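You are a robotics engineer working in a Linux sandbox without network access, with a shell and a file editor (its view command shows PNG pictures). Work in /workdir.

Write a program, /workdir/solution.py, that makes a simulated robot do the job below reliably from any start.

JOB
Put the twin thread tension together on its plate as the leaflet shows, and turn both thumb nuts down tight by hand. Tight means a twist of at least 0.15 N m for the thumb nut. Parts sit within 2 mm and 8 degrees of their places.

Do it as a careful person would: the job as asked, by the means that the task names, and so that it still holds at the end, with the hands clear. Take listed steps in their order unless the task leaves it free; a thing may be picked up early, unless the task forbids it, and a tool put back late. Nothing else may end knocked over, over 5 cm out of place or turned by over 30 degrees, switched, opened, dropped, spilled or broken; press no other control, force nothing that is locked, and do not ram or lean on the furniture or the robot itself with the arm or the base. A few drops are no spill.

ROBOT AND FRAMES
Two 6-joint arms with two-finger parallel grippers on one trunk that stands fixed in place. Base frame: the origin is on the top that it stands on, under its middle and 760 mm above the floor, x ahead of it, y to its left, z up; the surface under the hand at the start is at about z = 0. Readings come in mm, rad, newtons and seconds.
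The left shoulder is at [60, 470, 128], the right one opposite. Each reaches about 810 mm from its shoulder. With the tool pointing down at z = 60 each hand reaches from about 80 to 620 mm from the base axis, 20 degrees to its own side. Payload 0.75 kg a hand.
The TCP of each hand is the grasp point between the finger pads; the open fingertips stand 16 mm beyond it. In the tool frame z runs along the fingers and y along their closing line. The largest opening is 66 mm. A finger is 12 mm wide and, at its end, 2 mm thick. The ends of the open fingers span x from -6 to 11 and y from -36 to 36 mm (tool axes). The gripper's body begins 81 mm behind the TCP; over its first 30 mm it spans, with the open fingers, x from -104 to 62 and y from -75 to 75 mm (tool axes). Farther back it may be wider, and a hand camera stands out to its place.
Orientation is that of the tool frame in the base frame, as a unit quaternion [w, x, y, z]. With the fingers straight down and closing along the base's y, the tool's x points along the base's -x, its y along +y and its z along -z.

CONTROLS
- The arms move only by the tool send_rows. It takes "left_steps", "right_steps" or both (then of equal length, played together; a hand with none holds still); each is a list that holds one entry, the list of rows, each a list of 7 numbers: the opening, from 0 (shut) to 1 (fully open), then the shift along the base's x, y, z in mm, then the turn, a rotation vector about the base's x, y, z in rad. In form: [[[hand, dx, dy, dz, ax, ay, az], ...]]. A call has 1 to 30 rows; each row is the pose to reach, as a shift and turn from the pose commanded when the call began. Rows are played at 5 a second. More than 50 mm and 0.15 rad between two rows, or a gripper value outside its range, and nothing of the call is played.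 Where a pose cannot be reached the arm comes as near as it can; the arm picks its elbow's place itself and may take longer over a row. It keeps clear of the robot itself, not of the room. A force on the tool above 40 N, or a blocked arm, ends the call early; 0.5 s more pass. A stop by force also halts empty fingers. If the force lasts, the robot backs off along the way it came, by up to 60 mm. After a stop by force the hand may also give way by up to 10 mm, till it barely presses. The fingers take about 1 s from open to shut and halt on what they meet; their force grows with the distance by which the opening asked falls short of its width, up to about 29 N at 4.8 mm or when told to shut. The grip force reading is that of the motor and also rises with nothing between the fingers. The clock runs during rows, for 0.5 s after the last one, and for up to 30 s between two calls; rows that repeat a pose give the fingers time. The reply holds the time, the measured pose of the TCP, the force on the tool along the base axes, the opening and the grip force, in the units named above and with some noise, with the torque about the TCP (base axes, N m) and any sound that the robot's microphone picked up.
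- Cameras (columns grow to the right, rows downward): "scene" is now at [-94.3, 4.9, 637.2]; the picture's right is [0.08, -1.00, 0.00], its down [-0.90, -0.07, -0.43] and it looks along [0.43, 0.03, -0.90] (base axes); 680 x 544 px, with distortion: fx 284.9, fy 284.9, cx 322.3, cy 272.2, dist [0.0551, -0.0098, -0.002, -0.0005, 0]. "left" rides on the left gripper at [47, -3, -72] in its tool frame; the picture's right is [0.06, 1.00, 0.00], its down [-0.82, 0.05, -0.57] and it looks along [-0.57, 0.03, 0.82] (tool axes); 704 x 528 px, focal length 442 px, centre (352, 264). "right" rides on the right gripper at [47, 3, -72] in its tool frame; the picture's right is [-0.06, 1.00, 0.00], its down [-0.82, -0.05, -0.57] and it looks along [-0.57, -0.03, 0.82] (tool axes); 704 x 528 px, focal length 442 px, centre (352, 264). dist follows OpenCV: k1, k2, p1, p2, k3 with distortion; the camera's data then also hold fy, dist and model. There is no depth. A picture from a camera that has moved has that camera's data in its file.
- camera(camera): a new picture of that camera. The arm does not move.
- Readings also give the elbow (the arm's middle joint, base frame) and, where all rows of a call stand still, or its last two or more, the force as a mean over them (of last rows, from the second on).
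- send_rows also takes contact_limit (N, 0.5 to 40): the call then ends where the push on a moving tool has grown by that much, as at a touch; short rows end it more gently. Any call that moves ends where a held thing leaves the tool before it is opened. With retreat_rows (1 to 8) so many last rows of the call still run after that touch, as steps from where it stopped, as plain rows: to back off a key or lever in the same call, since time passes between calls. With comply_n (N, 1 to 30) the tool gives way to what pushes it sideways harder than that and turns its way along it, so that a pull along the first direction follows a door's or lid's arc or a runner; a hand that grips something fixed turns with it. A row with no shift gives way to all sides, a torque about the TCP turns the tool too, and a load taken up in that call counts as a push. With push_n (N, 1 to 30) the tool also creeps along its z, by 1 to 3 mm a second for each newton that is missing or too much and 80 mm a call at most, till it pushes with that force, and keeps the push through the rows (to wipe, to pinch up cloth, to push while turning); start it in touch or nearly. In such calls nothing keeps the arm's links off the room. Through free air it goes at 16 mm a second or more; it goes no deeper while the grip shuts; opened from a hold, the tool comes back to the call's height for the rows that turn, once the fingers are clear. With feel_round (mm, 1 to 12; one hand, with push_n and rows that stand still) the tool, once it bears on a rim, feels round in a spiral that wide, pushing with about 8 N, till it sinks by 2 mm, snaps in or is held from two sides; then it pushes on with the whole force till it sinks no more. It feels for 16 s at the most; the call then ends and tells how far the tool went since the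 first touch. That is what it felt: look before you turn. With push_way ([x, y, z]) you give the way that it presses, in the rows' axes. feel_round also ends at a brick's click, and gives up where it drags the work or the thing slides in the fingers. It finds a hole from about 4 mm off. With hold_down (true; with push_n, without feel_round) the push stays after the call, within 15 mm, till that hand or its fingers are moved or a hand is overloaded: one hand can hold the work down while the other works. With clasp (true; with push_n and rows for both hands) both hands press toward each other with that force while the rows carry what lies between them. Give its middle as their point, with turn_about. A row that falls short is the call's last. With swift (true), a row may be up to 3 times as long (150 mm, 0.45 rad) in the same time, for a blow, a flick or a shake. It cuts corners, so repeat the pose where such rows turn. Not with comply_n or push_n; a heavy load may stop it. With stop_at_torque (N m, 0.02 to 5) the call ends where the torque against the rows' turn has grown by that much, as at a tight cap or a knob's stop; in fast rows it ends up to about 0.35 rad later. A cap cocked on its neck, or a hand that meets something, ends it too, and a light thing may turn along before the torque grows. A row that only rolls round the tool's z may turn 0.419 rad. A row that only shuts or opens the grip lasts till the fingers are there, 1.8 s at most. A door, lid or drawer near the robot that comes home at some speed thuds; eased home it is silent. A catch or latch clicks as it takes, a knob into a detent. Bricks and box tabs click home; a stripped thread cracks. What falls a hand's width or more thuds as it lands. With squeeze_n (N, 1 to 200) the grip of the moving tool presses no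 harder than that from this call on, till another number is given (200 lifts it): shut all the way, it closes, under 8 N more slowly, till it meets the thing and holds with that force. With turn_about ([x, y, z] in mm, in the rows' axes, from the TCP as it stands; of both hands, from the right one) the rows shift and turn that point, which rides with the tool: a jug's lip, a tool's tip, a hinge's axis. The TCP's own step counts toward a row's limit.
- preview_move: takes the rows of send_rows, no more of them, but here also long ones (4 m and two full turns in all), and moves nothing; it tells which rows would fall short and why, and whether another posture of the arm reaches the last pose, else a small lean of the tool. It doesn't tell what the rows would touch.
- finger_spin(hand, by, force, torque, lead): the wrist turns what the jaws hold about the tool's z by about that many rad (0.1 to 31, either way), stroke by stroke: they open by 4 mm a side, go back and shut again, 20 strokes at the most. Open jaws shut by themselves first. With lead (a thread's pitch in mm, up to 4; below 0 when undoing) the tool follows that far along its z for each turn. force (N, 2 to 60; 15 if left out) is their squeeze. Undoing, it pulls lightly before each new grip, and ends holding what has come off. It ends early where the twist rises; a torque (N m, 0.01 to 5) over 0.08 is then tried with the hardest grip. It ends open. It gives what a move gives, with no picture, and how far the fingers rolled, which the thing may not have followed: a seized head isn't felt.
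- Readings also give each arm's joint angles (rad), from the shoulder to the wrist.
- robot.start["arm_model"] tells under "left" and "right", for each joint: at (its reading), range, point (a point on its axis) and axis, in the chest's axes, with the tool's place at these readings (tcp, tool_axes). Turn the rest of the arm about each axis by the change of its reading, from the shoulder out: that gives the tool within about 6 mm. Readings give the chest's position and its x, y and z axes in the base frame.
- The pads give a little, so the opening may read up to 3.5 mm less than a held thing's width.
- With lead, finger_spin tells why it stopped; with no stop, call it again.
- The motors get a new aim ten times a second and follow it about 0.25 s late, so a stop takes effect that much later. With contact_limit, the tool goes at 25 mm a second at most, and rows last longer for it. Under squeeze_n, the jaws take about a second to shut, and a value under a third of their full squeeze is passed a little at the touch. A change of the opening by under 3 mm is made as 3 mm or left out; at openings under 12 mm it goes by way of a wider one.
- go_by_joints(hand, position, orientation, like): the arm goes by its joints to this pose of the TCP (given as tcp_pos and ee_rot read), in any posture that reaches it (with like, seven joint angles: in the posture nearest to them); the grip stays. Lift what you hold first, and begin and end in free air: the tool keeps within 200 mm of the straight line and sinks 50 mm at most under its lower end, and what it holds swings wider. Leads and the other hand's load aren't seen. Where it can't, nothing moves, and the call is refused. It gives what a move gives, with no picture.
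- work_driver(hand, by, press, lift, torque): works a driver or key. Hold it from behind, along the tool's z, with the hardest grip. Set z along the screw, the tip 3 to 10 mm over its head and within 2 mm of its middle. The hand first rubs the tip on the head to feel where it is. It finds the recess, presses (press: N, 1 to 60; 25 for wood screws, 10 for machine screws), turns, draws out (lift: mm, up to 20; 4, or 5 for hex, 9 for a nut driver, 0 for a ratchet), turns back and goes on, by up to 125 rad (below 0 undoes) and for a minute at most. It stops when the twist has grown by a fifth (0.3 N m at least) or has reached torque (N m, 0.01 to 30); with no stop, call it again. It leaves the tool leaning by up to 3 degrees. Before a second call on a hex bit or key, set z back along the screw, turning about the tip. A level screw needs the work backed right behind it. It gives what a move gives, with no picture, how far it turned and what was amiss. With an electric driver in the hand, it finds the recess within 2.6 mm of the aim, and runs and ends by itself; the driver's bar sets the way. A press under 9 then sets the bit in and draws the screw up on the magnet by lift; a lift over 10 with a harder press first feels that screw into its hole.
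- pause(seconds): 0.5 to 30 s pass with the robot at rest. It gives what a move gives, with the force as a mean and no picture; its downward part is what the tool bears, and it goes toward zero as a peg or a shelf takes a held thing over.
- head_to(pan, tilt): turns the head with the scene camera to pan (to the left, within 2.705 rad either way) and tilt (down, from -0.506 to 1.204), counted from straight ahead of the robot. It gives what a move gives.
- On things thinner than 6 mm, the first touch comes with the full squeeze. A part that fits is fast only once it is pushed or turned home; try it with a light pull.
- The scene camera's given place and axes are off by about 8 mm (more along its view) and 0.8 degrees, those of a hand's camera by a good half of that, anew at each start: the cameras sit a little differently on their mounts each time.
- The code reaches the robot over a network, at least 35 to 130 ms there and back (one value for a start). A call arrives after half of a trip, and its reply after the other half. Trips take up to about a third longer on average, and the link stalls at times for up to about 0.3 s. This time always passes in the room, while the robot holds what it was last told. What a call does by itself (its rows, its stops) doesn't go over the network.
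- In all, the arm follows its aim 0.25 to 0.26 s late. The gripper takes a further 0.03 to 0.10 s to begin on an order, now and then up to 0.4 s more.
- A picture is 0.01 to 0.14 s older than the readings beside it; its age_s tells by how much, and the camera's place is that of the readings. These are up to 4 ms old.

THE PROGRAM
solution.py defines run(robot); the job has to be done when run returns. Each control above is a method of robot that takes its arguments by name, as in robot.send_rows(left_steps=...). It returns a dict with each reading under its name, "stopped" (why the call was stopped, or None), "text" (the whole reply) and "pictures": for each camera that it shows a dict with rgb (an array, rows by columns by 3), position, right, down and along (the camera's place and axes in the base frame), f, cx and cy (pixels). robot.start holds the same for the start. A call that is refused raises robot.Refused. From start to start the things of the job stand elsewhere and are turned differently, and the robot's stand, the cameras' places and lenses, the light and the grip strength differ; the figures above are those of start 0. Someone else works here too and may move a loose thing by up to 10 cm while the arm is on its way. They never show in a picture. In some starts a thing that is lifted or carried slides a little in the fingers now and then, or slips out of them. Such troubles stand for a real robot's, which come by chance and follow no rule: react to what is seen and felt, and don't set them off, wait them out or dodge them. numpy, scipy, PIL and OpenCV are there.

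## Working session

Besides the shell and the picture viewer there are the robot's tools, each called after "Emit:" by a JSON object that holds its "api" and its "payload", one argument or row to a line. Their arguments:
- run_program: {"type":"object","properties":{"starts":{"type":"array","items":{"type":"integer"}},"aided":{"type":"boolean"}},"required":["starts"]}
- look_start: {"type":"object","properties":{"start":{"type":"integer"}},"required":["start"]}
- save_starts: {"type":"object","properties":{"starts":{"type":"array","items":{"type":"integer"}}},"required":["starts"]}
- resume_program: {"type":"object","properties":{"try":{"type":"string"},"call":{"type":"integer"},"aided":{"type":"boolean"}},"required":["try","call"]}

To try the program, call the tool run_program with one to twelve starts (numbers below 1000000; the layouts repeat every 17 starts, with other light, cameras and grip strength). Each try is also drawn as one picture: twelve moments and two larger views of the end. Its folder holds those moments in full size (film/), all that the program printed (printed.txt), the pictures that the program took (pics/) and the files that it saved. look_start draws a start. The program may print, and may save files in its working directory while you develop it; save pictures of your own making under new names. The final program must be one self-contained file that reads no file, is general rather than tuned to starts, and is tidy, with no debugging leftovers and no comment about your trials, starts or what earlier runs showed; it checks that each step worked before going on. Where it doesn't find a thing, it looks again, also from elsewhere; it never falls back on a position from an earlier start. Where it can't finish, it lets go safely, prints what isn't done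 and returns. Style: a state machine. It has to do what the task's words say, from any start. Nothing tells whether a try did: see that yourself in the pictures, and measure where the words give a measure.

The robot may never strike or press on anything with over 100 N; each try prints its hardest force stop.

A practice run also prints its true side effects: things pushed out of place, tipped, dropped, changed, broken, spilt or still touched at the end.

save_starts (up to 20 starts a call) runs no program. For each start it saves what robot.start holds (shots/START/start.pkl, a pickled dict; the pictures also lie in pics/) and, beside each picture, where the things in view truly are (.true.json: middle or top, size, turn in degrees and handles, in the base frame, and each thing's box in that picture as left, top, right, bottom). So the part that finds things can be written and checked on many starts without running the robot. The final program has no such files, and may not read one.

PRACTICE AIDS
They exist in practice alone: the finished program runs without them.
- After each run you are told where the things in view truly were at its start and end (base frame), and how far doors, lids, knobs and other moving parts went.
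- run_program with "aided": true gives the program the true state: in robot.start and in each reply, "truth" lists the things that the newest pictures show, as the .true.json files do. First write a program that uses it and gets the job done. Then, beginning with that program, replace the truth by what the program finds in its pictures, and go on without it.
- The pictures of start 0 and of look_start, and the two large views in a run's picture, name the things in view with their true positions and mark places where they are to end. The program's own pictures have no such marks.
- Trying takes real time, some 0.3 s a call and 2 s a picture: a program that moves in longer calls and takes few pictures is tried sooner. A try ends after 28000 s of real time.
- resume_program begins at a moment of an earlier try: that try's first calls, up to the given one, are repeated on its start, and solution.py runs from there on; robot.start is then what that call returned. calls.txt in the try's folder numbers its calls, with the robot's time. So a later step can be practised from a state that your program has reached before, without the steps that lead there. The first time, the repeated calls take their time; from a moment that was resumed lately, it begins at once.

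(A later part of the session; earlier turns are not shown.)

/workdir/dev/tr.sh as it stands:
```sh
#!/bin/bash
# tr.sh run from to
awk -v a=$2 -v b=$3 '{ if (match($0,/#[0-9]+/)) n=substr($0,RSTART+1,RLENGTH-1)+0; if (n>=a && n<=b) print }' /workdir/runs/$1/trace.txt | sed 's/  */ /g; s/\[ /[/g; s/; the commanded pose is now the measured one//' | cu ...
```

```bash
cd /workdir; dev/tr.sh 016_start4 418 440 | grep -v plate_outline; echo; dev/tr.sh 016_start12 322 352 | grep -v plate_outline;  echo; dev/tr.sh 016_start12 558 569 | grep -v plate_outline
```

```text
 #418 scene
== #418 right thumb nut seek_on_table t=438.3
 #419 preview_move every row is in reach
 #420 r move n=8 daim [-179 136 129 6 -252 -560] dq [-174 118 126 -1 -243 -551] lead [-7 -9 5 9 -6 -13] at [255.8 -392.3 137.7] F [0. 0.5 6. ] w 66.0 err [0.86 -0.08 -1.28]
 #421 fit outline 0.99/67 at [244.64 -401.54 -0.67] moved [-7.13 -8.08 -0.67] tilt [0.03 0. ]
== #421 right thumb nut take t=669.4
 #422 preview_move every row is in reach
 #423 r move n=6 daim [-25 104 212 0 -316 0] dq [-33 105 212 4 -324 -9] lead [1 -9 5 5 1 -4] at [249.6 -400.9 58.8] F [1.3 0. 5.7] w 45.0 err [1.81 -0.56 -1.57]
 #424 fit outline 0.84/68 at [244.82 -399.97 -1.25] moved [0.18 1.57 -0.58] tilt [-0.01 0.01]
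 #425 r move n=6 daim [13 117 65 0 -182 15] dq [6 116 64 4 -181 2] lead [8 -8 5 1 0 9] at [249.5 -399.1 20.5] F [1.8 -0.8 5.9] w 45.0 err [1.49 -0.32 -1.28]
 #426 fit outline 0.89/65 at [245.08 -399.54 -1.5 ] moved [0.26 0.43 -0.25] tilt [0.03 0.02]
 #427 r nudge n=2 daim [0 26 0 0 0 0] dq [5 26 1 -2 -2 12] lead [3 -8 4 3 2 -4] at [246.6 -399.4 15.1] F [-1.2 -1.6 7.1] w 45.0 err 
 #428 r nudge n=2 daim [2 0 0 0 -17 0] dq [6 0 0 -6 -1 4] lead [0 -8 4 9 -14 -8] at [246.6 -399.1 15.1] F [-4.6 -5.5 17.1] w 44.5 err 
 #429 r nudge n=2 daim [4 0 0 0 -11 0] dq [1 0 1 -1 -2 -7] lead [3 -8 3 10 -22 -1] at [246.8 -398.9 15. ] F [-7.6 -6.6 25.6] w 44.4 err 
 #430 r nudge n=2 daim [1 0 0 0 -9 0] dq [0 -1 0 0 0 -6] lead [4 -7 3 10 -32 5] at [246.7 -399. 15.1] F [-10.3 -9.8 32.9] w 44.2 err 
 #431 !! stops so far: 1, the hardest at 45 N | stopped in row 3 (right hand): the force on the tool passed its limit at 45 N (the readings are from after the stop)
 #431 r nudge n=2 daim [1 0 0 0 -10 0] dq [1 -2 1 -4 -3 -8] lead [0 0 0 0 0 0] at [247.2 -399.2 15.3] F [-1.2 -2.9 6.1] w 44.9 err 
#431 right thumb nut: the right arm was stopped: stopped in row 3 (right hand): the force on the tool passed its limit at 45 N (the readings are from after the stop)
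== #431 right thumb nut retreat t=680.7
 #432 !! stops so far: 1, the hardest at 45 N
 #432 r move n=1 daim [0 0 0 0 0 0] dq [2 -2 1 -3 -1 5] lead [-2 2 -1 3 1 -5] at [247.1 -399.3 15.3] F [-1.2 -2.3 1.7] w 44.9 err 
 #433 !! stops so far: 1, the hardest at 45 N
 #433 r set_f n=1 daim [0 0 0 0 0 0] dq [-7 0 -1 6 2 -8] lead [5 2 0 -3 -1 3] at [247.3 -399.8 15.5] F [2.1 -0.3 0.2] w 54.9 err 
 #434 !! stops so far: 1, the hardest at 45 N
 #434 r move n=13 daim [-2 -307 -304 8 583 -11] dq [2 -286 -296 7 576 -7] lead [1 -19 -8 -2 5 -1] at [248.1 -398.1 151.5] F [1.1 -0.6 -7.9] w 54.9 err [0.8 1.7 1.47]
 #435 go_by_joints stops so far: 1, the hardest at 45 N
 #436 !! stops so far: 1, the hardest at 45 N
 #436 r move n=6 daim [196 -101 -122 -2 181 577] dq [191 -82 -106 -1 178 567] lead [4 -17 -17 -1 5 9] at [219.5 -371. 199.2] F [2. -0.9 -7.6] w 65.8 err [-0.55 -0.98 -0.81]
== #436 right thumb nut survey t=689.9
 #437 scene
== #437 right thumb nut seek_on_table t=689.9
 #438 preview_move every row is in reach
 #439 !! stops so far: 1, the hardest at 45 N
 #439 r move n=8 daim [-176 138 141 6 -253 -568] dq [-168 116 122 0 -242 -550] lead [-4 5 2 5 -6 -9] at [254.8 -390.3 139.8] F [0.8 0.6 6. ] w 65.8 err [-0.11 -0.12 0.79]
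 #440 fit outline 0.97/66 at [244.64 -401.39 -0.73] moved [-7.12 -9.93 -0.73] tilt [-0.05 0.03]
== #440 right thumb nut take t=692.8

 #322 r set_f n=1 daim [0 0 0 0 0 0] dq [1 3 -1 -1 4 2] lead [1 -6 -2 0 -4 2] at [286.2 -107.6 77. ] F [-0.5 -1.5 2.4] w 37.8 err 
== #322 right tension spring check t=473.5
 #323 r move n=6 daim [0 -84 -114 4 158 -8] dq [1 -54 -93 0 144 1] lead [1 -36 -22 4 11 -7] at [286. -107.5 126.8] F [0.5 0.6 -7.1] w 37.8 err [-0.23 0.11 -0.66]
 #324 r move n=2 daim [42 -53 95 14 -63 44] dq [37 -52 74 14 -44 34] lead [6 -37 0 3 -9 3] at [264.2 -108. 127.5] F [7.5 12.3 0.9] w 65.9 err [0.45 -1.23 0.04]
 #325 fit outline 0.87/65 at [283.52 -106.54 57.69] moved [0.23 -0.09 0.87] tilt [-1.47 0.69]
SEATED right tension spring [0.22 -0.12 0.87] 0.03 0.87
== #325 right tension spring advance t=476.9
 #326 r move n=13 daim [-507 -781 580 -3 231 -509] dq [-496 -805 582 -3 218 -498] lead [-5 -13 -3 2 5 -8] at [218.9 -370.7 199.7] F [7.5 6. 2.2] w 65.9 err [-1.06 -0.7 -0.33]
== #326 left thumb nut survey t=423.8
 #327 scene
== #327 left thumb nut seek_on_table t=423.8
 #328 preview_move every row is in reach
 #329 l move n=19 daim [830 207 74 -3 -269 -559] dq [818 169 84 -3 -265 -560] lead [8 8 2 -1 -5 2] at [104.5 244.6 140.4] F [2.1 -0.6 5.4] w 65.9 err [1.27 0.36 1.44]
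 #330 fit outline 0.97/65 at [104.65 259.53 -0.5 ] moved [2.09 11.92 -0.5 ] tilt [-0.03 -0.11]
== #330 left thumb nut take t=486.6
 #331 preview_move every row is in reach
 #332 l move n=6 daim [-26 97 211 6 -308 5] dq [-21 98 206 2 -304 5] lead [2 7 6 3 -9 2] at [106.7 255.3 62.8] F [0.7 -0.2 6.4] w 44.6 err [1.35 -0.94 2.31]
 #333 fit outline 0.86/69 at [105.04 258.64 -0.68] moved [0.39 -0.89 -0.18] tilt [-0.04 -0.07]
 #334 l move n=7 daim [5 111 60 -1 -171 -3] dq [3 111 63 4 -175 -1] lead [4 7 4 -2 -5 0] at [105.8 253.9 23.9] F [1.5 -0.7 6.7] w 44.6 err [0.02 -1.42 1.62]
 #335 fit outline 0.89/67 at [105.38 258.11 -1.08] moved [0.34 -0.53 -0.4 ] tilt [0.04 -0.18]
 #336 l nudge n=2 daim [0 28 0 0 0 0] dq [5 32 2 -2 -3 -5] lead [0 2 2 0 -2 5] at [104.2 257.4 16.4] F [-1.7 0.8 3.3] w 44.6 err 
 #337 l nudge n=2 daim [-9 0 0 0 -18 0] dq [-8 1 1 5 -8 3] lead [-1 1 0 -5 -11 2] at [105.4 256.7 15.7] F [-2.3 1.3 16.5] w 44.3 err 
 #338 l nudge n=2 daim [-3 0 0 0 -11 0] dq [2 0 0 -4 0 6] lead [-6 1 0 0 -22 -4] at [105.6 256.7 15.7] F [-2.1 9.6 20.6] w 44.3 err 
 #339 l nudge n=2 daim [0 0 0 0 -11 0] dq [0 0 0 0 0 -2] lead [-6 1 0 0 -32 -3] at [105.7 256.7 15.7] F [-6. 9.3 19.9] w 44.3 err 
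 #340 l nudge n=2 daim [1 0 0 0 -11 0] dq [-1 -5 5 0 -11 -20] lead [-4 6 -5 0 -32 18] at [106. 256.3 15.7] F [-2.8 12.2 33.1] w 44.6 err 
 #341 !! stops so far: 1, the hardest at 46 N | stopped in row 3 (left hand): the force on the tool passed its limit at 46 N (the readings are from after the stop)
 #341 l nudge n=2 daim [9 0 0 0 -8 0] dq [4 0 -1 -4 0 -2] lead [0 0 0 0 0 0] at [105.9 256. 15.8] F [-1.1 2.5 2.5] w 44.6 err 
#341 left thumb nut: the left arm was stopped: stopped in row 3 (left hand): the force on the tool passed its limit at 46 N (the readings are from after the stop)
== #341 left thumb nut retreat t=499.8
 #342 !! stops so far: 1, the hardest at 46 N
 #342 l move n=1 daim [0 0 0 0 0 0] dq [0 0 0 0 0 0] lead [0 0 0 0 0 0] at [105.9 256. 15.8] F [-0.2 2.3 1.8] w 44.6 err 
 #343 !! stops so far: 1, the hardest at 46 N
 #343 l set_f n=1 daim [0 0 0 0 0 0] dq [-5 0 -1 3 1 0] lead [5 0 1 -3 -1 0] at [106.7 255.6 16.2] F [0. 2.7 0.8] w 54.7 err 
 #344 !! stops so far: 1, the hardest at 46 N
 #344 l move n=13 daim [-2 -298 -295 -1 560 5] dq [5 -278 -280 -6 552 10] lead [-2 -19 -13 3 8 -5] at [106.9 254.9 150.7] F [2.3 -1.7 -7.1] w 54.7 err [0.16 -0.74 0.74]
 #345 go_by_joints stops so far: 1, the hardest at 46 N
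 #346 !! stops so far: 1, the hardest at 46 N
 #346 l move n=17 daim [-806 -137 -82 8 213 573] dq [-799 -141 -65 2 207 573] lead [-5 3 -16 3 6 3] at [219.5 369.9 199.2] F [-6.5 3. -7.2] w 65.9 err [-0.49 -0.08 -0.78]
== #346 left thumb nut survey t=511.2
 #347 scene
== #347 left thumb nut seek_on_table t=511.2
 #348 preview_move every row is in reach
 #349 !! stops so far: 1, the hardest at 46 N
 #349 l move n=19 daim [830 185 88 -1 -269 -567] dq [822 183 71 3 -258 -562] lead [3 5 1 -1 -4 -2] at [102.7 244.3 139.8] F [-0.6 0.9 5.6] w 65.9 err [-0.5 0.01 0.8 ]
 #350 fit outline 0.96/64 at [104.25 259.65 -0.19] moved [1.69 12.04 -0.19] tilt [-0.03 0.01]
== #350 left thumb nut take t=516.3
 #351 preview_move every row is in reach
 #352 !! stops so far: 1, the hardest at 46 N
 #352 l move n=6 daim [-24 96 211 -3 -307 5] dq [-20 97 210 -3 -309 4] lead [-1 4 2 -1 -2 -1] at [105.5 255.6 61.4] F [-0.7 -0.6 6.3] w 44.6 err [0.55 -0.69 0.6 ]

 #558 !! stops so far: 1, the hardest at 46 N
 #558 r move n=6 daim [41 108 214 -5 -322 0] dq [46 118 207 -8 -327 3] lead [-6 -12 8 4 2 -14] at [49.9 -279. 58.7] F [-0.4 -0.1 5.7] w 44.6 err [-0.88 2.56 -1.21]
 #559 fit outline 0.92/71 at [50.11 -284.03 -0.31] moved [-0.84 0.93 0.75] tilt [-0.12 -0.09]
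 #560 !! stops so far: 1, the hardest at 46 N
 #560 r move n=6 daim [-2 117 65 5 -182 4] dq [0 114 68 1 -180 7] lead [-8 -9 5 8 0 -16] at [49.7 -279.5 21.2] F [0.3 -0.6 6.3] w 44.6 err [-0.23 1.13 -1.48]
 #561 fit outline 0.81/57 at [50.1 -283.78 -0.52] moved [-0.01 0.25 -0.21] tilt [-0.13 -0.22]
 #562 !! stops so far: 1, the hardest at 46 N
 #562 r nudge n=2 daim [0 27 0 0 0 0] dq [-1 21 3 -1 -6 0] lead [-6 -4 2 9 7 -16] at [50.2 -281.9 16.5] F [-0.1 -4. 14. ] w 44.6 err 
 #563 !! stops so far: 1, the hardest at 46 N
 #563 r nudge n=2 daim [11 0 0 0 -20 0] dq [0 0 1 3 -3 -24] lead [4 -3 1 6 -10 8] at [49.7 -281.5 16.4] F [4. -8. 22.9] w 43.6 err 
 #564 !! stops so far: 1, the hardest at 46 N
 #564 r nudge n=2 daim [-8 0 0 0 -7 0] dq [-1 0 0 0 0 -1] lead [-3 -4 2 6 -17 8] at [49.8 -281.4 16.4] F [2.4 -7.6 32.4] w 43.9 err 
 #565 !! stops so far: 1, the hardest at 46 N
 #565 r nudge n=2 daim [0 0 0 0 -6 0] dq [0 0 0 0 0 0] lead [-4 -4 2 6 -23 8] at [49.8 -281.4 16.4] F [2. -13.1 33.5] w 43.9 err 
 #566 !! stops so far: 1, the hardest at 46 N
 #566 r nudge n=2 daim [0 0 0 0 -6 0] dq [1 -2 2 0 -3 1] lead [-5 -2 0 6 -27 7] at [49.7 -281.4 16.4] F [1.6 -14.1 33.2] w 43.9 err 
 #567 !! stops so far: 1, the hardest at 46 N
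 #567 r nudge n=2 daim [-1 0 0 0 -6 0] dq [0 0 0 0 -1 -1] lead [-6 -2 0 6 -32 9] at [49.7 -281.4 16.3] F [1.3 -13.3 35.3] w 43.9 err 
 #568 !! stops so far: 2, the hardest at 46 N | stopped in row 3 (right hand): the force on the tool passed its limit at 46 N (the readings are from after the stop)
 #568 r nudge n=2 daim [-1 0 0 0 -6 0] dq [-2 0 0 0 1 -2] lead [0 0 0 0 0 0] at [50. -281.4 16.4] F [1.1 -0.5 3.6] w 44.3 err 
#568 right thumb nut: the right arm was stopped: stopped in row 3 (right hand): the force on the tool passed its limit at 46 N (the readings are from after the stop)
== #568 right thumb nut retreat t=875.6
 #569 !! stops so far: 2, the hardest at 46 N
 #569 r move n=1 daim [0 0 0 0 0 0] dq [0 0 0 0 1 -2] lead [0 0 0 0 -1 2] at [50.1 -281.4 16.5] F [0.9 -0.3 0.5] w 44.3 err 
```

```bash
cd /workdir; dev/tr.sh 016_start12 396 420 170| grep -v 'stops so far'; echo; dev/tr.sh 016_start14 324 334 170;  echo; dev/tr.sh 016_start11 90 99 170; echo; dev/tr.sh 016_start9 88 95 170; echo;  dev/tr.sh 016_start2 470 483 250
```

```text
 #396 l set_f n=1 daim [0 0 0 0 0 0] dq [0 -1 0 0 0 -1] lead [2 -44 -2 1 0 -1] at [260.2 -39.3 103.4] F [5.4 -14.3 1.8] w 40.0 err 
 #397 l roll n=4 daim [0 0 0 0 0 1500] dq [0 -1 0 2 2 1499] lead [2 -43 -3 -1 -2 0] at [259.9 -39. 103.9] F [7.1 -18.6 3.2] w 40.0 err 
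== #397 left thumb nut run_down t=583.5
 #398 fit outline 0.76/49 at [260.35 -40.69 86.1 ] moved [-0.45 -3.02 2.12] tilt [-1.34 -9.21]
 #398 fit plate_outline 0.83/92 at [259.33 -72.5 -2.13] moved [0.29 -0.15 0.34] tilt [0.36 -0.98]
NUT gap 7.88 [-0.76 -1.84 17.73] [np.float64(0.007901340684074703)]
 #399 l roll n=4 daim [0 0 0 0 0 1500] dq [1 -2 3 -2 -1 1500] lead [1 -40 -6 1 0 0] at [259.7 -38.8 104.3] F [8. -17.4 1.7] w 40.0 err 
 #400 l set_f n=1 daim [0 0 0 0 0 0] dq [0 1 -2 0 1 0] lead [1 -41 -4 1 -2 0] at [259.7 -38.9 104.6] F [5.4 -13.6 0.4] w 27.7 err 
 #401 l roll n=8 daim [0 0 0 0 0 -3000] dq [0 -1 -1 0 1 -3000] lead [1 -40 -3 1 -3 0] at [259.6 -38.8 105.3] F [5.5 -11.9 1.1] w 27.7 err 
 #402 l set_f n=1 daim [0 0 0 0 0 0] dq [0 -3 4 1 -4 0] lead [1 -37 -7 0 1 0] at [259.5 -38.9 105.6] F [3.8 -8.6 0. ] w 40.0 err 
 #403 l roll n=4 daim [0 0 0 0 0 1500] dq [1 -1 1 0 -6 1496] lead [0 -36 -9 0 7 4] at [259.3 -40. 105.6] F [7.1 -19. 2.6] w 40.0 err 
== #403 left thumb nut run_down t=595.1
 #404 fit outline 0.27/17 at [260.04 -39.93 81.75] moved [-0.31 0.77 -4.35] tilt [-5.55 -8.77]
#404 left thumb nut: it is not where it was expected
== #404 left thumb nut retreat t=595.1
 #405 l move n=1 daim [0 0 0 0 -2 0] dq [0 -1 2 0 -1 0] lead [0 -35 -11 0 6 4] at [259.2 -39.8 105.6] F [7.1 -16.1 2.6] w 40.0 err 
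 #406 l set_f n=1 daim [0 0 0 0 0 0] dq [0 -1 0 -1 5 0] lead [0 -34 -11 1 1 4] at [259.1 -38.8 106.2] F [0.6 0. -2.5] w 49.7 err 
 #407 l move n=5 daim [0 52 -198 1 170 1] dq [0 23 -190 5 164 3] lead [0 -5 -20 -2 7 3] at [258.6 -39.5 150.1] F [-9.3 23.4 -7.4] w 49.7 err [-0.48 -0.65 0.13]
== #408 left thumb nut check t=601.1
 #409 l move n=2 daim [0 -2 0 0 0 0] dq [0 9 -8 -1 7 0] lead [-1 -13 2 2 -7 0] at [258.4 -38.7 144.4] F [-7.9 21.5 -6. ] w 49.7 err [-0.09 0.11 -2.43]
 #410 l move n=3 daim [38 -119 209 -16 -150 39] dq [32 -79 208 -10 -154 33] lead [5 -53 3 -3 -2 6] at [241.7 -38.9 125.4] F [9.5 -25. 3.5] w 65.9 err [1.27 -0.86 -1.48]
 #411 fit plate_outline 0.99/201 at [259.35 -72.28 -1.98] moved [0.02 0.22 0.15] tilt [0.41 -0.89]
 #411 fit outline 0.26/20 at [260.31 -37.5 74.68] moved [-0.2 0.03 -3.68] tilt [-1.11 -0.27]
SEATED left thumb nut [-0.17 -0.03 -3.68] 0.03 0.26
 #411 fit outline 0.17/10 at [260.43 -37.54 82.57] moved [-0.13 0.08 -1.79] tilt [0.45 -0.57]
SEATED left thumb nut [-0.12 0.05 4.2 ] 0.01 0.17
#411 left thumb nut: it is not on the stud
== #411 left thumb nut retreat t=603.8
 #412 l move n=1 daim [-2 5 -4 0 0 -2] dq [0 -1 1 0 0 -2] lead [3 -47 -3 -3 -2 6] at [241.6 -38.7 125.8] F [6.6 -20.9 2.7] w 65.9 err 
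 #413 l set_f n=1 daim [0 0 0 0 0 0] dq [0 -2 3 1 -3 0] lead [3 -45 -6 -4 1 6] at [241.4 -38.8 125.9] F [6.8 -19.5 2.2] w 65.9 err 
 #414 l move n=4 daim [0 50 -113 1 93 -1] dq [0 6 -87 -1 79 0] lead [3 -1 -31 -2 15 5] at [241.7 -38.7 148.7] F [-6.2 17.4 -6. ] w 65.9 err [0.33 0.05 -1.26]
 #416 l move n=18 daim [-673 -1297 1429 3 -140 -672] dq [-673 -1281 1426 6 -143 -674] lead [0 -23 5 -3 2 4] at [220.1 369.1 200.5] F [8.3 -5.8 4. ] w 65.9 err [0.12 -0.86
== #416 left thumb nut survey t=615.0
 #417 scene
== #417 left thumb nut seek_on_table t=615.0
 #418 preview_move every row is in reach
 #419 l move n=19 daim [795 972 -853 -6 -114 -558] dq [793 952 -846 -7 -115 -553] lead [1 -3 -2 -2 4 -1] at [163. 15.1 138.6] F [0.8 -1.7 4.9] w 65.9 err [-0.27 -1.24 -0.
 #420 fit outline 0.97/64 at [159.98 26.27 -1.05] moved [-2.58 6.66 -1.05] tilt [-0.06 -0.09]
== #420 left thumb nut take t=620.1

 #324 l move n=7 daim [-370 187 89 6 -265 -559] dq [-375 162 86 4 -250 -566] lead [-2 9 3 -1 -12 2] at [279.1 427.8 141.1] F [-0.8 -1.8 4.3] w 65.6 err [-1.24 -0.16 2.06]
 #325 fit outline 0.99/65 at [267.48 432.76 -1.62] moved [-9.5 4.15 -1.62] tilt [-0.01 0.08]
== #325 left thumb nut take t=454.8
 #326 preview_move every row is in reach
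 #327 l move n=26 daim [-27 90 224 -5 -313 1790] dq [-27 91 225 -5 -318 1789] lead [-1 8 2 -1 -8 3] at [267.2 436.8 60.7] F [0.5 0.3 5.6] w 44.5 err [-0.13 0.66 1.29]
 #328 fit outline 0.00/0 at [268.51 432.67 -1.76] moved [1.03 -0.09 -0.14] tilt [-0.01 0.08]
#328 left thumb nut: it is not where it was expected
== #328 left thumb nut retreat t=461.1
 #329 l move n=1 daim [0 -6 0 0 4 0] dq [1 1 0 -1 0 2] lead [-2 2 1 1 -4 1] at [266.9 436.9 60.4] F [-0.4 -0.1 3.5] w 44.5 err 
 #330 l set_f n=1 daim [0 0 0 0 0 0] dq [0 1 1 2 0 -2] lead [-2 1 0 -1 -4 3] at [266.6 436.7 60.1] F [-2.9 0.6 3. ] w 54.7 err 
 #331 l move n=9 daim [0 -172 -227 1 373 -2] dq [-5 -149 -215 -3 366 -1] lead [3 -22 -12 2 3 3] at [266.8 438.3 149.9] F [2.7 0.3 -6.9] w 54.7 err [0.27 1.6 -0.08]
 #332 go_by_joints 
 #333 l move n=20 daim [406 -122 -112 7 205 -1227] dq [403 -104 -98 7 196 -1225] lead [3 -18 -15 -1 8 -2] at [219.8 369.3 199.7] F [1.5 0.2 -6.4] w 65.6 err [-0.22 -0.74 
== #333 left thumb nut survey t=472.1
 #334 scene
== #334 left thumb nut seek_on_table t=472.1

 #90 r move n=7 daim [0 -102 -130 -2 189 3] dq [-1 -67 -122 0 186 4] lead [3 -39 -10 -3 2 0] at [280.5 -109.3 128.5] F [0. -0.2 -5.9] w 48.5 err [1.18 0.94 1.58]
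 #91 r move n=2 daim [49 -67 116 -3 -88 51] dq [50 -69 105 -5 -81 50] lead [3 -38 1 0 -4 1] at [257. -110.3 127. ] F [7. 10.8 1.6] w 65.9 err [0.43 0.04 0.03]
 #92 fit plate_outline 0.88/256 at [276.13 -76.29 -1.59] moved [0.4 -0.67 0.39] tilt [0.31 0.81]
 #92 fit outline 0.94/54 at [275.97 -111.45 44.34] moved [0.06 0.19 -0.38] tilt [0.67 0.73]
SEATED right felt pad [0.06 0.2 -0.37] 0.01 0.94
== #92 right felt pad advance t=131.4
 #93 r move n=13 daim [-518 -761 548 6 242 -520] dq [-511 -780 545 7 236 -513] lead [-5 -19 4 -2 1 -6] at [219.2 -369. 200.8] F [4.7 4.8 2.5] w 65.9 err [-0.81 0.97 0.82]
== #93 left tension disc survey t=75.6
 #94 scene
== #94 left tension disc seek_on_board t=75.6
 #95 l move n=15 daim [769 479 -310 -6 -176 -437] dq [772 460 -294 -7 -161 -430] lead [0 2 -15 -1 -8 -3] at [138.3 159.9 170.9] F [-1.9 9.6 -3.6] w 65.9 err [-0.65 0.53 0
 #96 fit board_outline 0.97/140 at [153.32 121.54 0.69] moved [-1.94 4.07 0.69] tilt [0.3 -0.83]
 #96 fit part_outline tension disc 0.53/28 at [203.42 134.82 23.39] moved [2.54 -0.5 0.75] tilt [0.31 -0.83]
 #96 fit part_outline tension spring 0.88/68 at [200.83 135.48 21.2 ] moved [-0.05 0.16 -1.44] tilt [0.26 -0.78]
 #96 fit part_outline tension disc 0.85/57 at [167.38 74.09 20.3 ] moved [-0.16 0.3 -1.63] tilt [0.3 -0.89]
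 #96 fit part_outline tension spring 0.55/42 at [166.06 74.85 21.06] moved [-1.47 1.07 -0.86] tilt [0.28 -0.81]
 #96 fit part_outline tension disc 1.00/44 at [139.07 169.12 23.12] moved [-0.26 0.45 -0.32] tilt [0.29 -0.83]
 #96 fit board_outline 0.89/267 at [153.3 121.46 -0.03] moved [-0.03 -0.08 -0.72] tilt [0.02 -0.08]
== #96 left tension disc take t=139.6
 #97 preview_move every row is in reach
 #98 l move n=9 daim [-23 387 -160 6 -214 34] dq [-20 392 -172 3 -220 33] lead [-3 -3 -2 2 -1 -2] at [168.9 70.7 75.2] F [0.5 -4.7 5.2] w 45.1 err [0.01 0.01 -0.78]
 #99 fit outline 0.34/14 at [172.47 71.9 29.16] moved [4.96 -1.88 7.2 ] tilt [0.01 -0.03]
#99 left tension disc: it is not where it was expected
== #99 left tension disc retreat t=145.7

 #88 fit plate_outline 0.88/255 at [225.73 -19.49 -2.84] moved [0.17 -2.57 -0.08] tilt [0.13 1.06]
 #88 fit outline 0.88/53 at [224.17 -54.45 43. ] moved [0.35 0.13 -0.62] tilt [0.94 0.99]
SEATED right felt pad [0.34 0.16 -0.62] 0.01 0.88
== #88 right felt pad advance t=134.4
 #89 r move n=15 daim [-686 -865 703 0 194 -688] dq [-682 -889 702 3 183 -679] lead [-3 -19 5 1 4 -4] at [220.1 -369.4 200.9] F [6.3 5.7 2.8] w 66.0 err [0.12 0.57 0.95]
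== #89 left tension disc survey t=70.5
 #90 scene
== #90 left tension disc seek_on_board t=70.5
 #91 l move n=15 daim [379 275 -106 6 -173 -827] dq [378 258 -100 7 -157 -820] lead [-1 -2 -10 -2 -8 -8] at [212.6 261.5 170.4] F [-3.6 6.1 -3. ] w 65.4 err [-1.25 -1.64 
 #92 fit board_outline 1.00/134 at [223.69 230.78 1.21] moved [-6.51 9.63 1.21] tilt [0.41 -0.86]
 #92 fit part_outline tension disc 0.58/27 at [259.23 273.42 24.03] moved [5.36 3.62 0.45] tilt [0.43 -0.85]
 #92 fit part_outline tension spring 0.97/75 at [253.84 270.21 21.74] moved [-0.04 0.42 -1.84] tilt [0.33 -0.79]
 #92 fit part_outline tension disc 0.89/66 at [262.96 201. 21.34] moved [-0.23 0.58 -1.14] tilt [0.41 -0.88]
 #92 fit part_outline tension spring 0.50/36 at [262.87 203.8 21.11] moved [-0.32 3.38 -1.37] tilt [0.4 -0.83]
 #92 fit part_outline tension disc 0.99/54 at [184.56 261.07 22.67] moved [0.06 0.59 -1.27] tilt [0.41 -0.85]
 #92 fit part_outline tension disc 0.51/21 at [193.8 190.85 23.43] moved [-0.01 -0.25 0.6 ] tilt [0.41 -0.83]
 #92 fit board_outline 0.92/265 at [223.69 230.72 0.21] moved [0. -0.06 -1. ] tilt [0.17 0.11]
== #92 left tension disc take t=143.2
 #93 preview_move every row is in reach
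 #94 l move n=8 daim [-8 376 -58 -4 -306 -325] dq [-2 376 -65 -8 -313 -318] lead [-7 -2 -3 1 -1 -15] at [263. 197.5 74.7] F [1.5 0.5 4.9] w 47.7 err [-0.72 -0.04 -1.35]
 #95 fit outline 0.41/16 at [263.81 196.58 24.53] moved [0.29 -4.4 2.45] tilt [0.09 0.06]
#95 left tension disc: it is not where it was expected
== #95 left tension disc retreat t=148.5

 #470 l set_f n=1 daim [0 0 0 0 0 0] dq [0 -1 0 4 0 13] lead [0 -4 -3 -4 2 -17] at [265.8 -43.9 93.7] F [1.8 -5.9 0.7] w 40.3 err 
== #470 left thumb nut check t=704.6
 #471 l move n=4 daim [0 9 -142 2 118 22] dq [0 8 -134 -4 110 21] lead [0 -3 -10 2 10 -16] at [267.4 -46.2 129.5] F [-3.9 11.7 -5.6] w 40.3 err [1.63 -2.26 3.71]
 #472 l move n=13 daim [39 -99 121 -10 -62 1068] dq [46 -48 56 -32 -16 1071] lead [-7 -54 56 23 -35 -19] at [247.3 -47.1 139.2] F [4.9 -11.5 -0.7] w 66.0 err [1.22 -3.59 13.41]
 #473 fit plate_outline 0.98/183 at [266.73 -76.74 -3.32] moved [-0.76 1.89 -0.4 ] tilt [0.29 -0.64]
 #473 fit outline 0.75/61 at [265.54 -41.69 76.72] moved [0.42 -0. -0.16] tilt [1.28 -0.61]
SEATED left thumb nut [0.42 -0.03 -0.16] 0.02 0.75
== #473 left thumb nut advance t=709.6
 #474 l move n=19 daim [-671 -1280 1411 6 -91 -673] dq [-661 -1337 1435 19 -113 -660] lead [-17 2 32 10 -13 -32] at [220.2 368.5 213.1] F [4.9 -5.6 1.8] w 66.0 err [0.24 -1.52 13.09]
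== #474 right thumb nut survey t=493.7
 #475 scene
== #475 right thumb nut seek_on_table t=493.7
 #476 preview_move every row is in reach
 #477 r move n=9 daim [-59 -84 267 6 -169 -559] dq [-62 -106 270 2 -160 -559] lead [-12 4 0 4 -5 -17] at [193.4 -396.1 138.6] F [2.8 -0.1 5.1] w 66.0 err [-1.06 0.63 -0.41]
 #478 fit outline 0.98/74 at [192.8 -405.25 -0.14] moved [1.36 -6.89 -0.14] tilt [-0.01 0.07]
== #478 right thumb nut take t=718.0
 #479 preview_move every row is in reach
 #480 r move n=6 daim [-45 124 212 0 -336 0] dq [-47 122 210 3 -333 -2] lead [-10 5 3 1 -8 -16] at [194.9 -402.7 61.3] F [0.4 -1.4 7.5] w 45.1 err [-0.9 1.05 0.49]
 #481 fit outline 0.89/69 at [193.32 -405.24 -0.57] moved [0.53 0.01 -0.43] tilt [0. 0.04]
 #482 !! right hand out of reach, approached as far as the arm can: row 6 (row 6: the arm would meet the robot's body; short by 11.0 mm and 0.0 rad)
 #482 r move n=6 daim [-1 129 78 -6 -207 -2] dq [4 88 60 -6 -152 7] lead [0 0 0 0 0 0] at [196.1 -402.7 33.3] F [0.7 -0.2 7.7] w 45.1 err [-0.29 1.04 10.88]
#482 right thumb nut: the right arm was stopped: out of reach
== #482 right thumb nut retreat t=722.4
 #483 r move n=1 daim [0 0 0 0 0 0] dq [-1 0 1 0 -1 0] lead [1 0 -1 0 1 0] at [195.9 -402.9 33. ] F [0.8 -0.7 7. ] w 45.1 err 
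```

```bash
cd /workdir; sed -n '466,484p' runs/016_start2/calls.txt | cut -c1-330; dev/tr.sh 016_start2 462 470 250; dev/tr.sh 016_start2 489 496 250;  python dev/show.py 016_start11 96 99 -c 2 --all -o /tmp/a1.png;  python dev/show.py 016_start9 95 -c 1 --all -o /tmp/a2.png; python dev/show.py 016_start14 328 -c 1 --all -o /tmp/a3.png; python -c "
import cv2,numpy as np
a,b,c=[cv2.imread(f'/tmp/a{i}.png') for i in (1,2,3)]
cv2.imwrite('/tmp/a.png',np.vstack([a,np.hstack([b,c])]))"
```

```text
466 699.5 s send_rows
467 700.6 s send_rows
468 701.8 s send_rows
469 702.8 s send_rows
470 704.6 s send_rows
471 706.2 s send_rows
472 709.6 s send_rows
473 709.7 s camera
474 715.1 s send_rows
475 715.2 s camera
476 715.4 s preview_move
477 718.0 s send_rows
478 718.1 s camera
479 718.4 s preview_move
480 720.4 s send_rows
481 720.4 s camera
482 722.4 s send_rows
483 723.4 s send_rows
484 725.2 s send_rows
 #462 l roll n=4 daim [0 0 0 0 0 1500] dq [-4 -8 15 6 -12 1499] lead [-1 -42 -16 -2 7 2] at [266. -43.2 93.4] F [5.8 -15.6 -0.9] w 40.1 err 
 #463 l set_f n=1 daim [0 0 0 0 0 0] dq [0 2 -3 -2 2 3] lead [-1 -44 -13 0 5 -1] at [266.3 -43.2 93.5] F [7.3 -18.3 -0.8] w 27.4 err 
 #464 !! stopped in row 25 (left hand): the torque grew by the amount asked
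 #464 l roll n=28 daim [0 0 0 0 0 -3000] dq [0 1 -2 0 -1 -2530] lead [0 0 0 0 0 0] at [266.4 -43.7 93.5] F [-4.7 9.6 0.4] w 27.4 err 
== #464 left thumb nut tighten t=697.1
 #465 l roll n=1 daim [0 0 0 0 0 -15] dq [-1 -1 2 1 -2 3] lead [1 1 -2 -1 2 -18] at [266.4 -43.7 93.4] F [-2.5 3.5 -0.2] w 27.4 err 
TWIST 0.054 0.28 0.16449530359220527
 #466 l roll n=1 daim [0 0 0 0 0 -15] dq [1 1 -2 -2 2 -1] lead [0 0 0 0 0 -32] at [266.4 -43.7 93.4] F [0. 0.6 0.3] w 27.4 err 
TWIST 0.117 0.28 0.16315119898565053
 #467 l roll n=1 daim [0 0 0 0 0 -15] dq [-1 -2 4 1 -4 -8] lead [1 2 -4 -1 4 -39] at [266.4 -43.6 93.4] F [3.8 -10.5 5.9] w 27.4 err 
TWIST 0.245 0.28 0.1556063495090282
 #468 l roll n=1 daim [0 0 0 0 0 -15] dq [1 1 -2 -2 1 -16] lead [0 1 -3 0 2 -39] at [266.4 -43.7 93.4] F [3.2 -10.8 4.4] w 27.4 err 
TWIST 0.314 0.28 0.14005644979121873
 #469 l move n=1 daim [0 -6 0 0 0 35] dq [0 0 0 0 0 0] lead [0 -5 -3 0 2 -4] at [266.4 -43.7 93.4] F [2.4 -8.4 -0.2] w 27.4 err 
 #470 l set_f n=1 daim [0 0 0 0 0 0] dq [0 -1 0 4 0 13] lead [0 -4 -3 -4 2 -17] at [265.8 -43.9 93.7] F [1.8 -5.9 0.7] w 40.3 err 
== #470 left thumb nut check t=704.6
 #489 preview_move every row is in reach
 #490 r move n=9 daim [-77 -109 283 6 -167 -567] dq [-80 -109 266 5 -159 -564] lead [2 5 2 1 -5 -1] at [194.5 -399.2 139.2] F [1.6 0.2 6.3] w 66.0 err [0.05 -0.41 0.15]
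 #491 fit outline 0.98/73 at [192.69 -405.25 0.03] moved [1.25 -4.89 0.03] tilt [-0.02 0.05]
== #491 right thumb nut take t=734.0
 #492 preview_move every row is in reach
 #493 r move n=6 daim [-33 127 210 -5 -337 5] dq [-30 128 206 -3 -333 5] lead [-2 3 6 -1 -9 -1] at [196.2 -403.9 61.9] F [0.3 -0.3 7.5] w 45.1 err [0.5 -0.14 0.89]
 #494 fit outline 0.89/70 at [193.14 -405.18 -0.51] moved [0.45 0.07 -0.54] tilt [-0.06 0.04]
 #495 !! right hand out of reach, approached as far as the arm can: row 6 (row 6: the arm would meet the robot's body; short by 8.0 mm and 0.0 rad)
 #495 r move n=6 daim [5 129 79 5 -208 -6] dq [-2 97 66 6 -164 -12] lead [0 0 0 0 0 0] at [196.2 -403.2 31.1] F [1.7 -0.7 6. ] w 45.1 err [0.02 0.48 8.59]
#495 right thumb nut: the right arm was stopped: out of reach
== #495 right thumb nut retreat t=738.4
 #496 r move n=1 daim [0 0 0 0 0 0] dq [2 0 2 -1 -3 3] lead [-2 0 -2 1 3 -3] at [196.1 -403. 30.7] F [0. -1.1 7.9] w 45.1 err 
```

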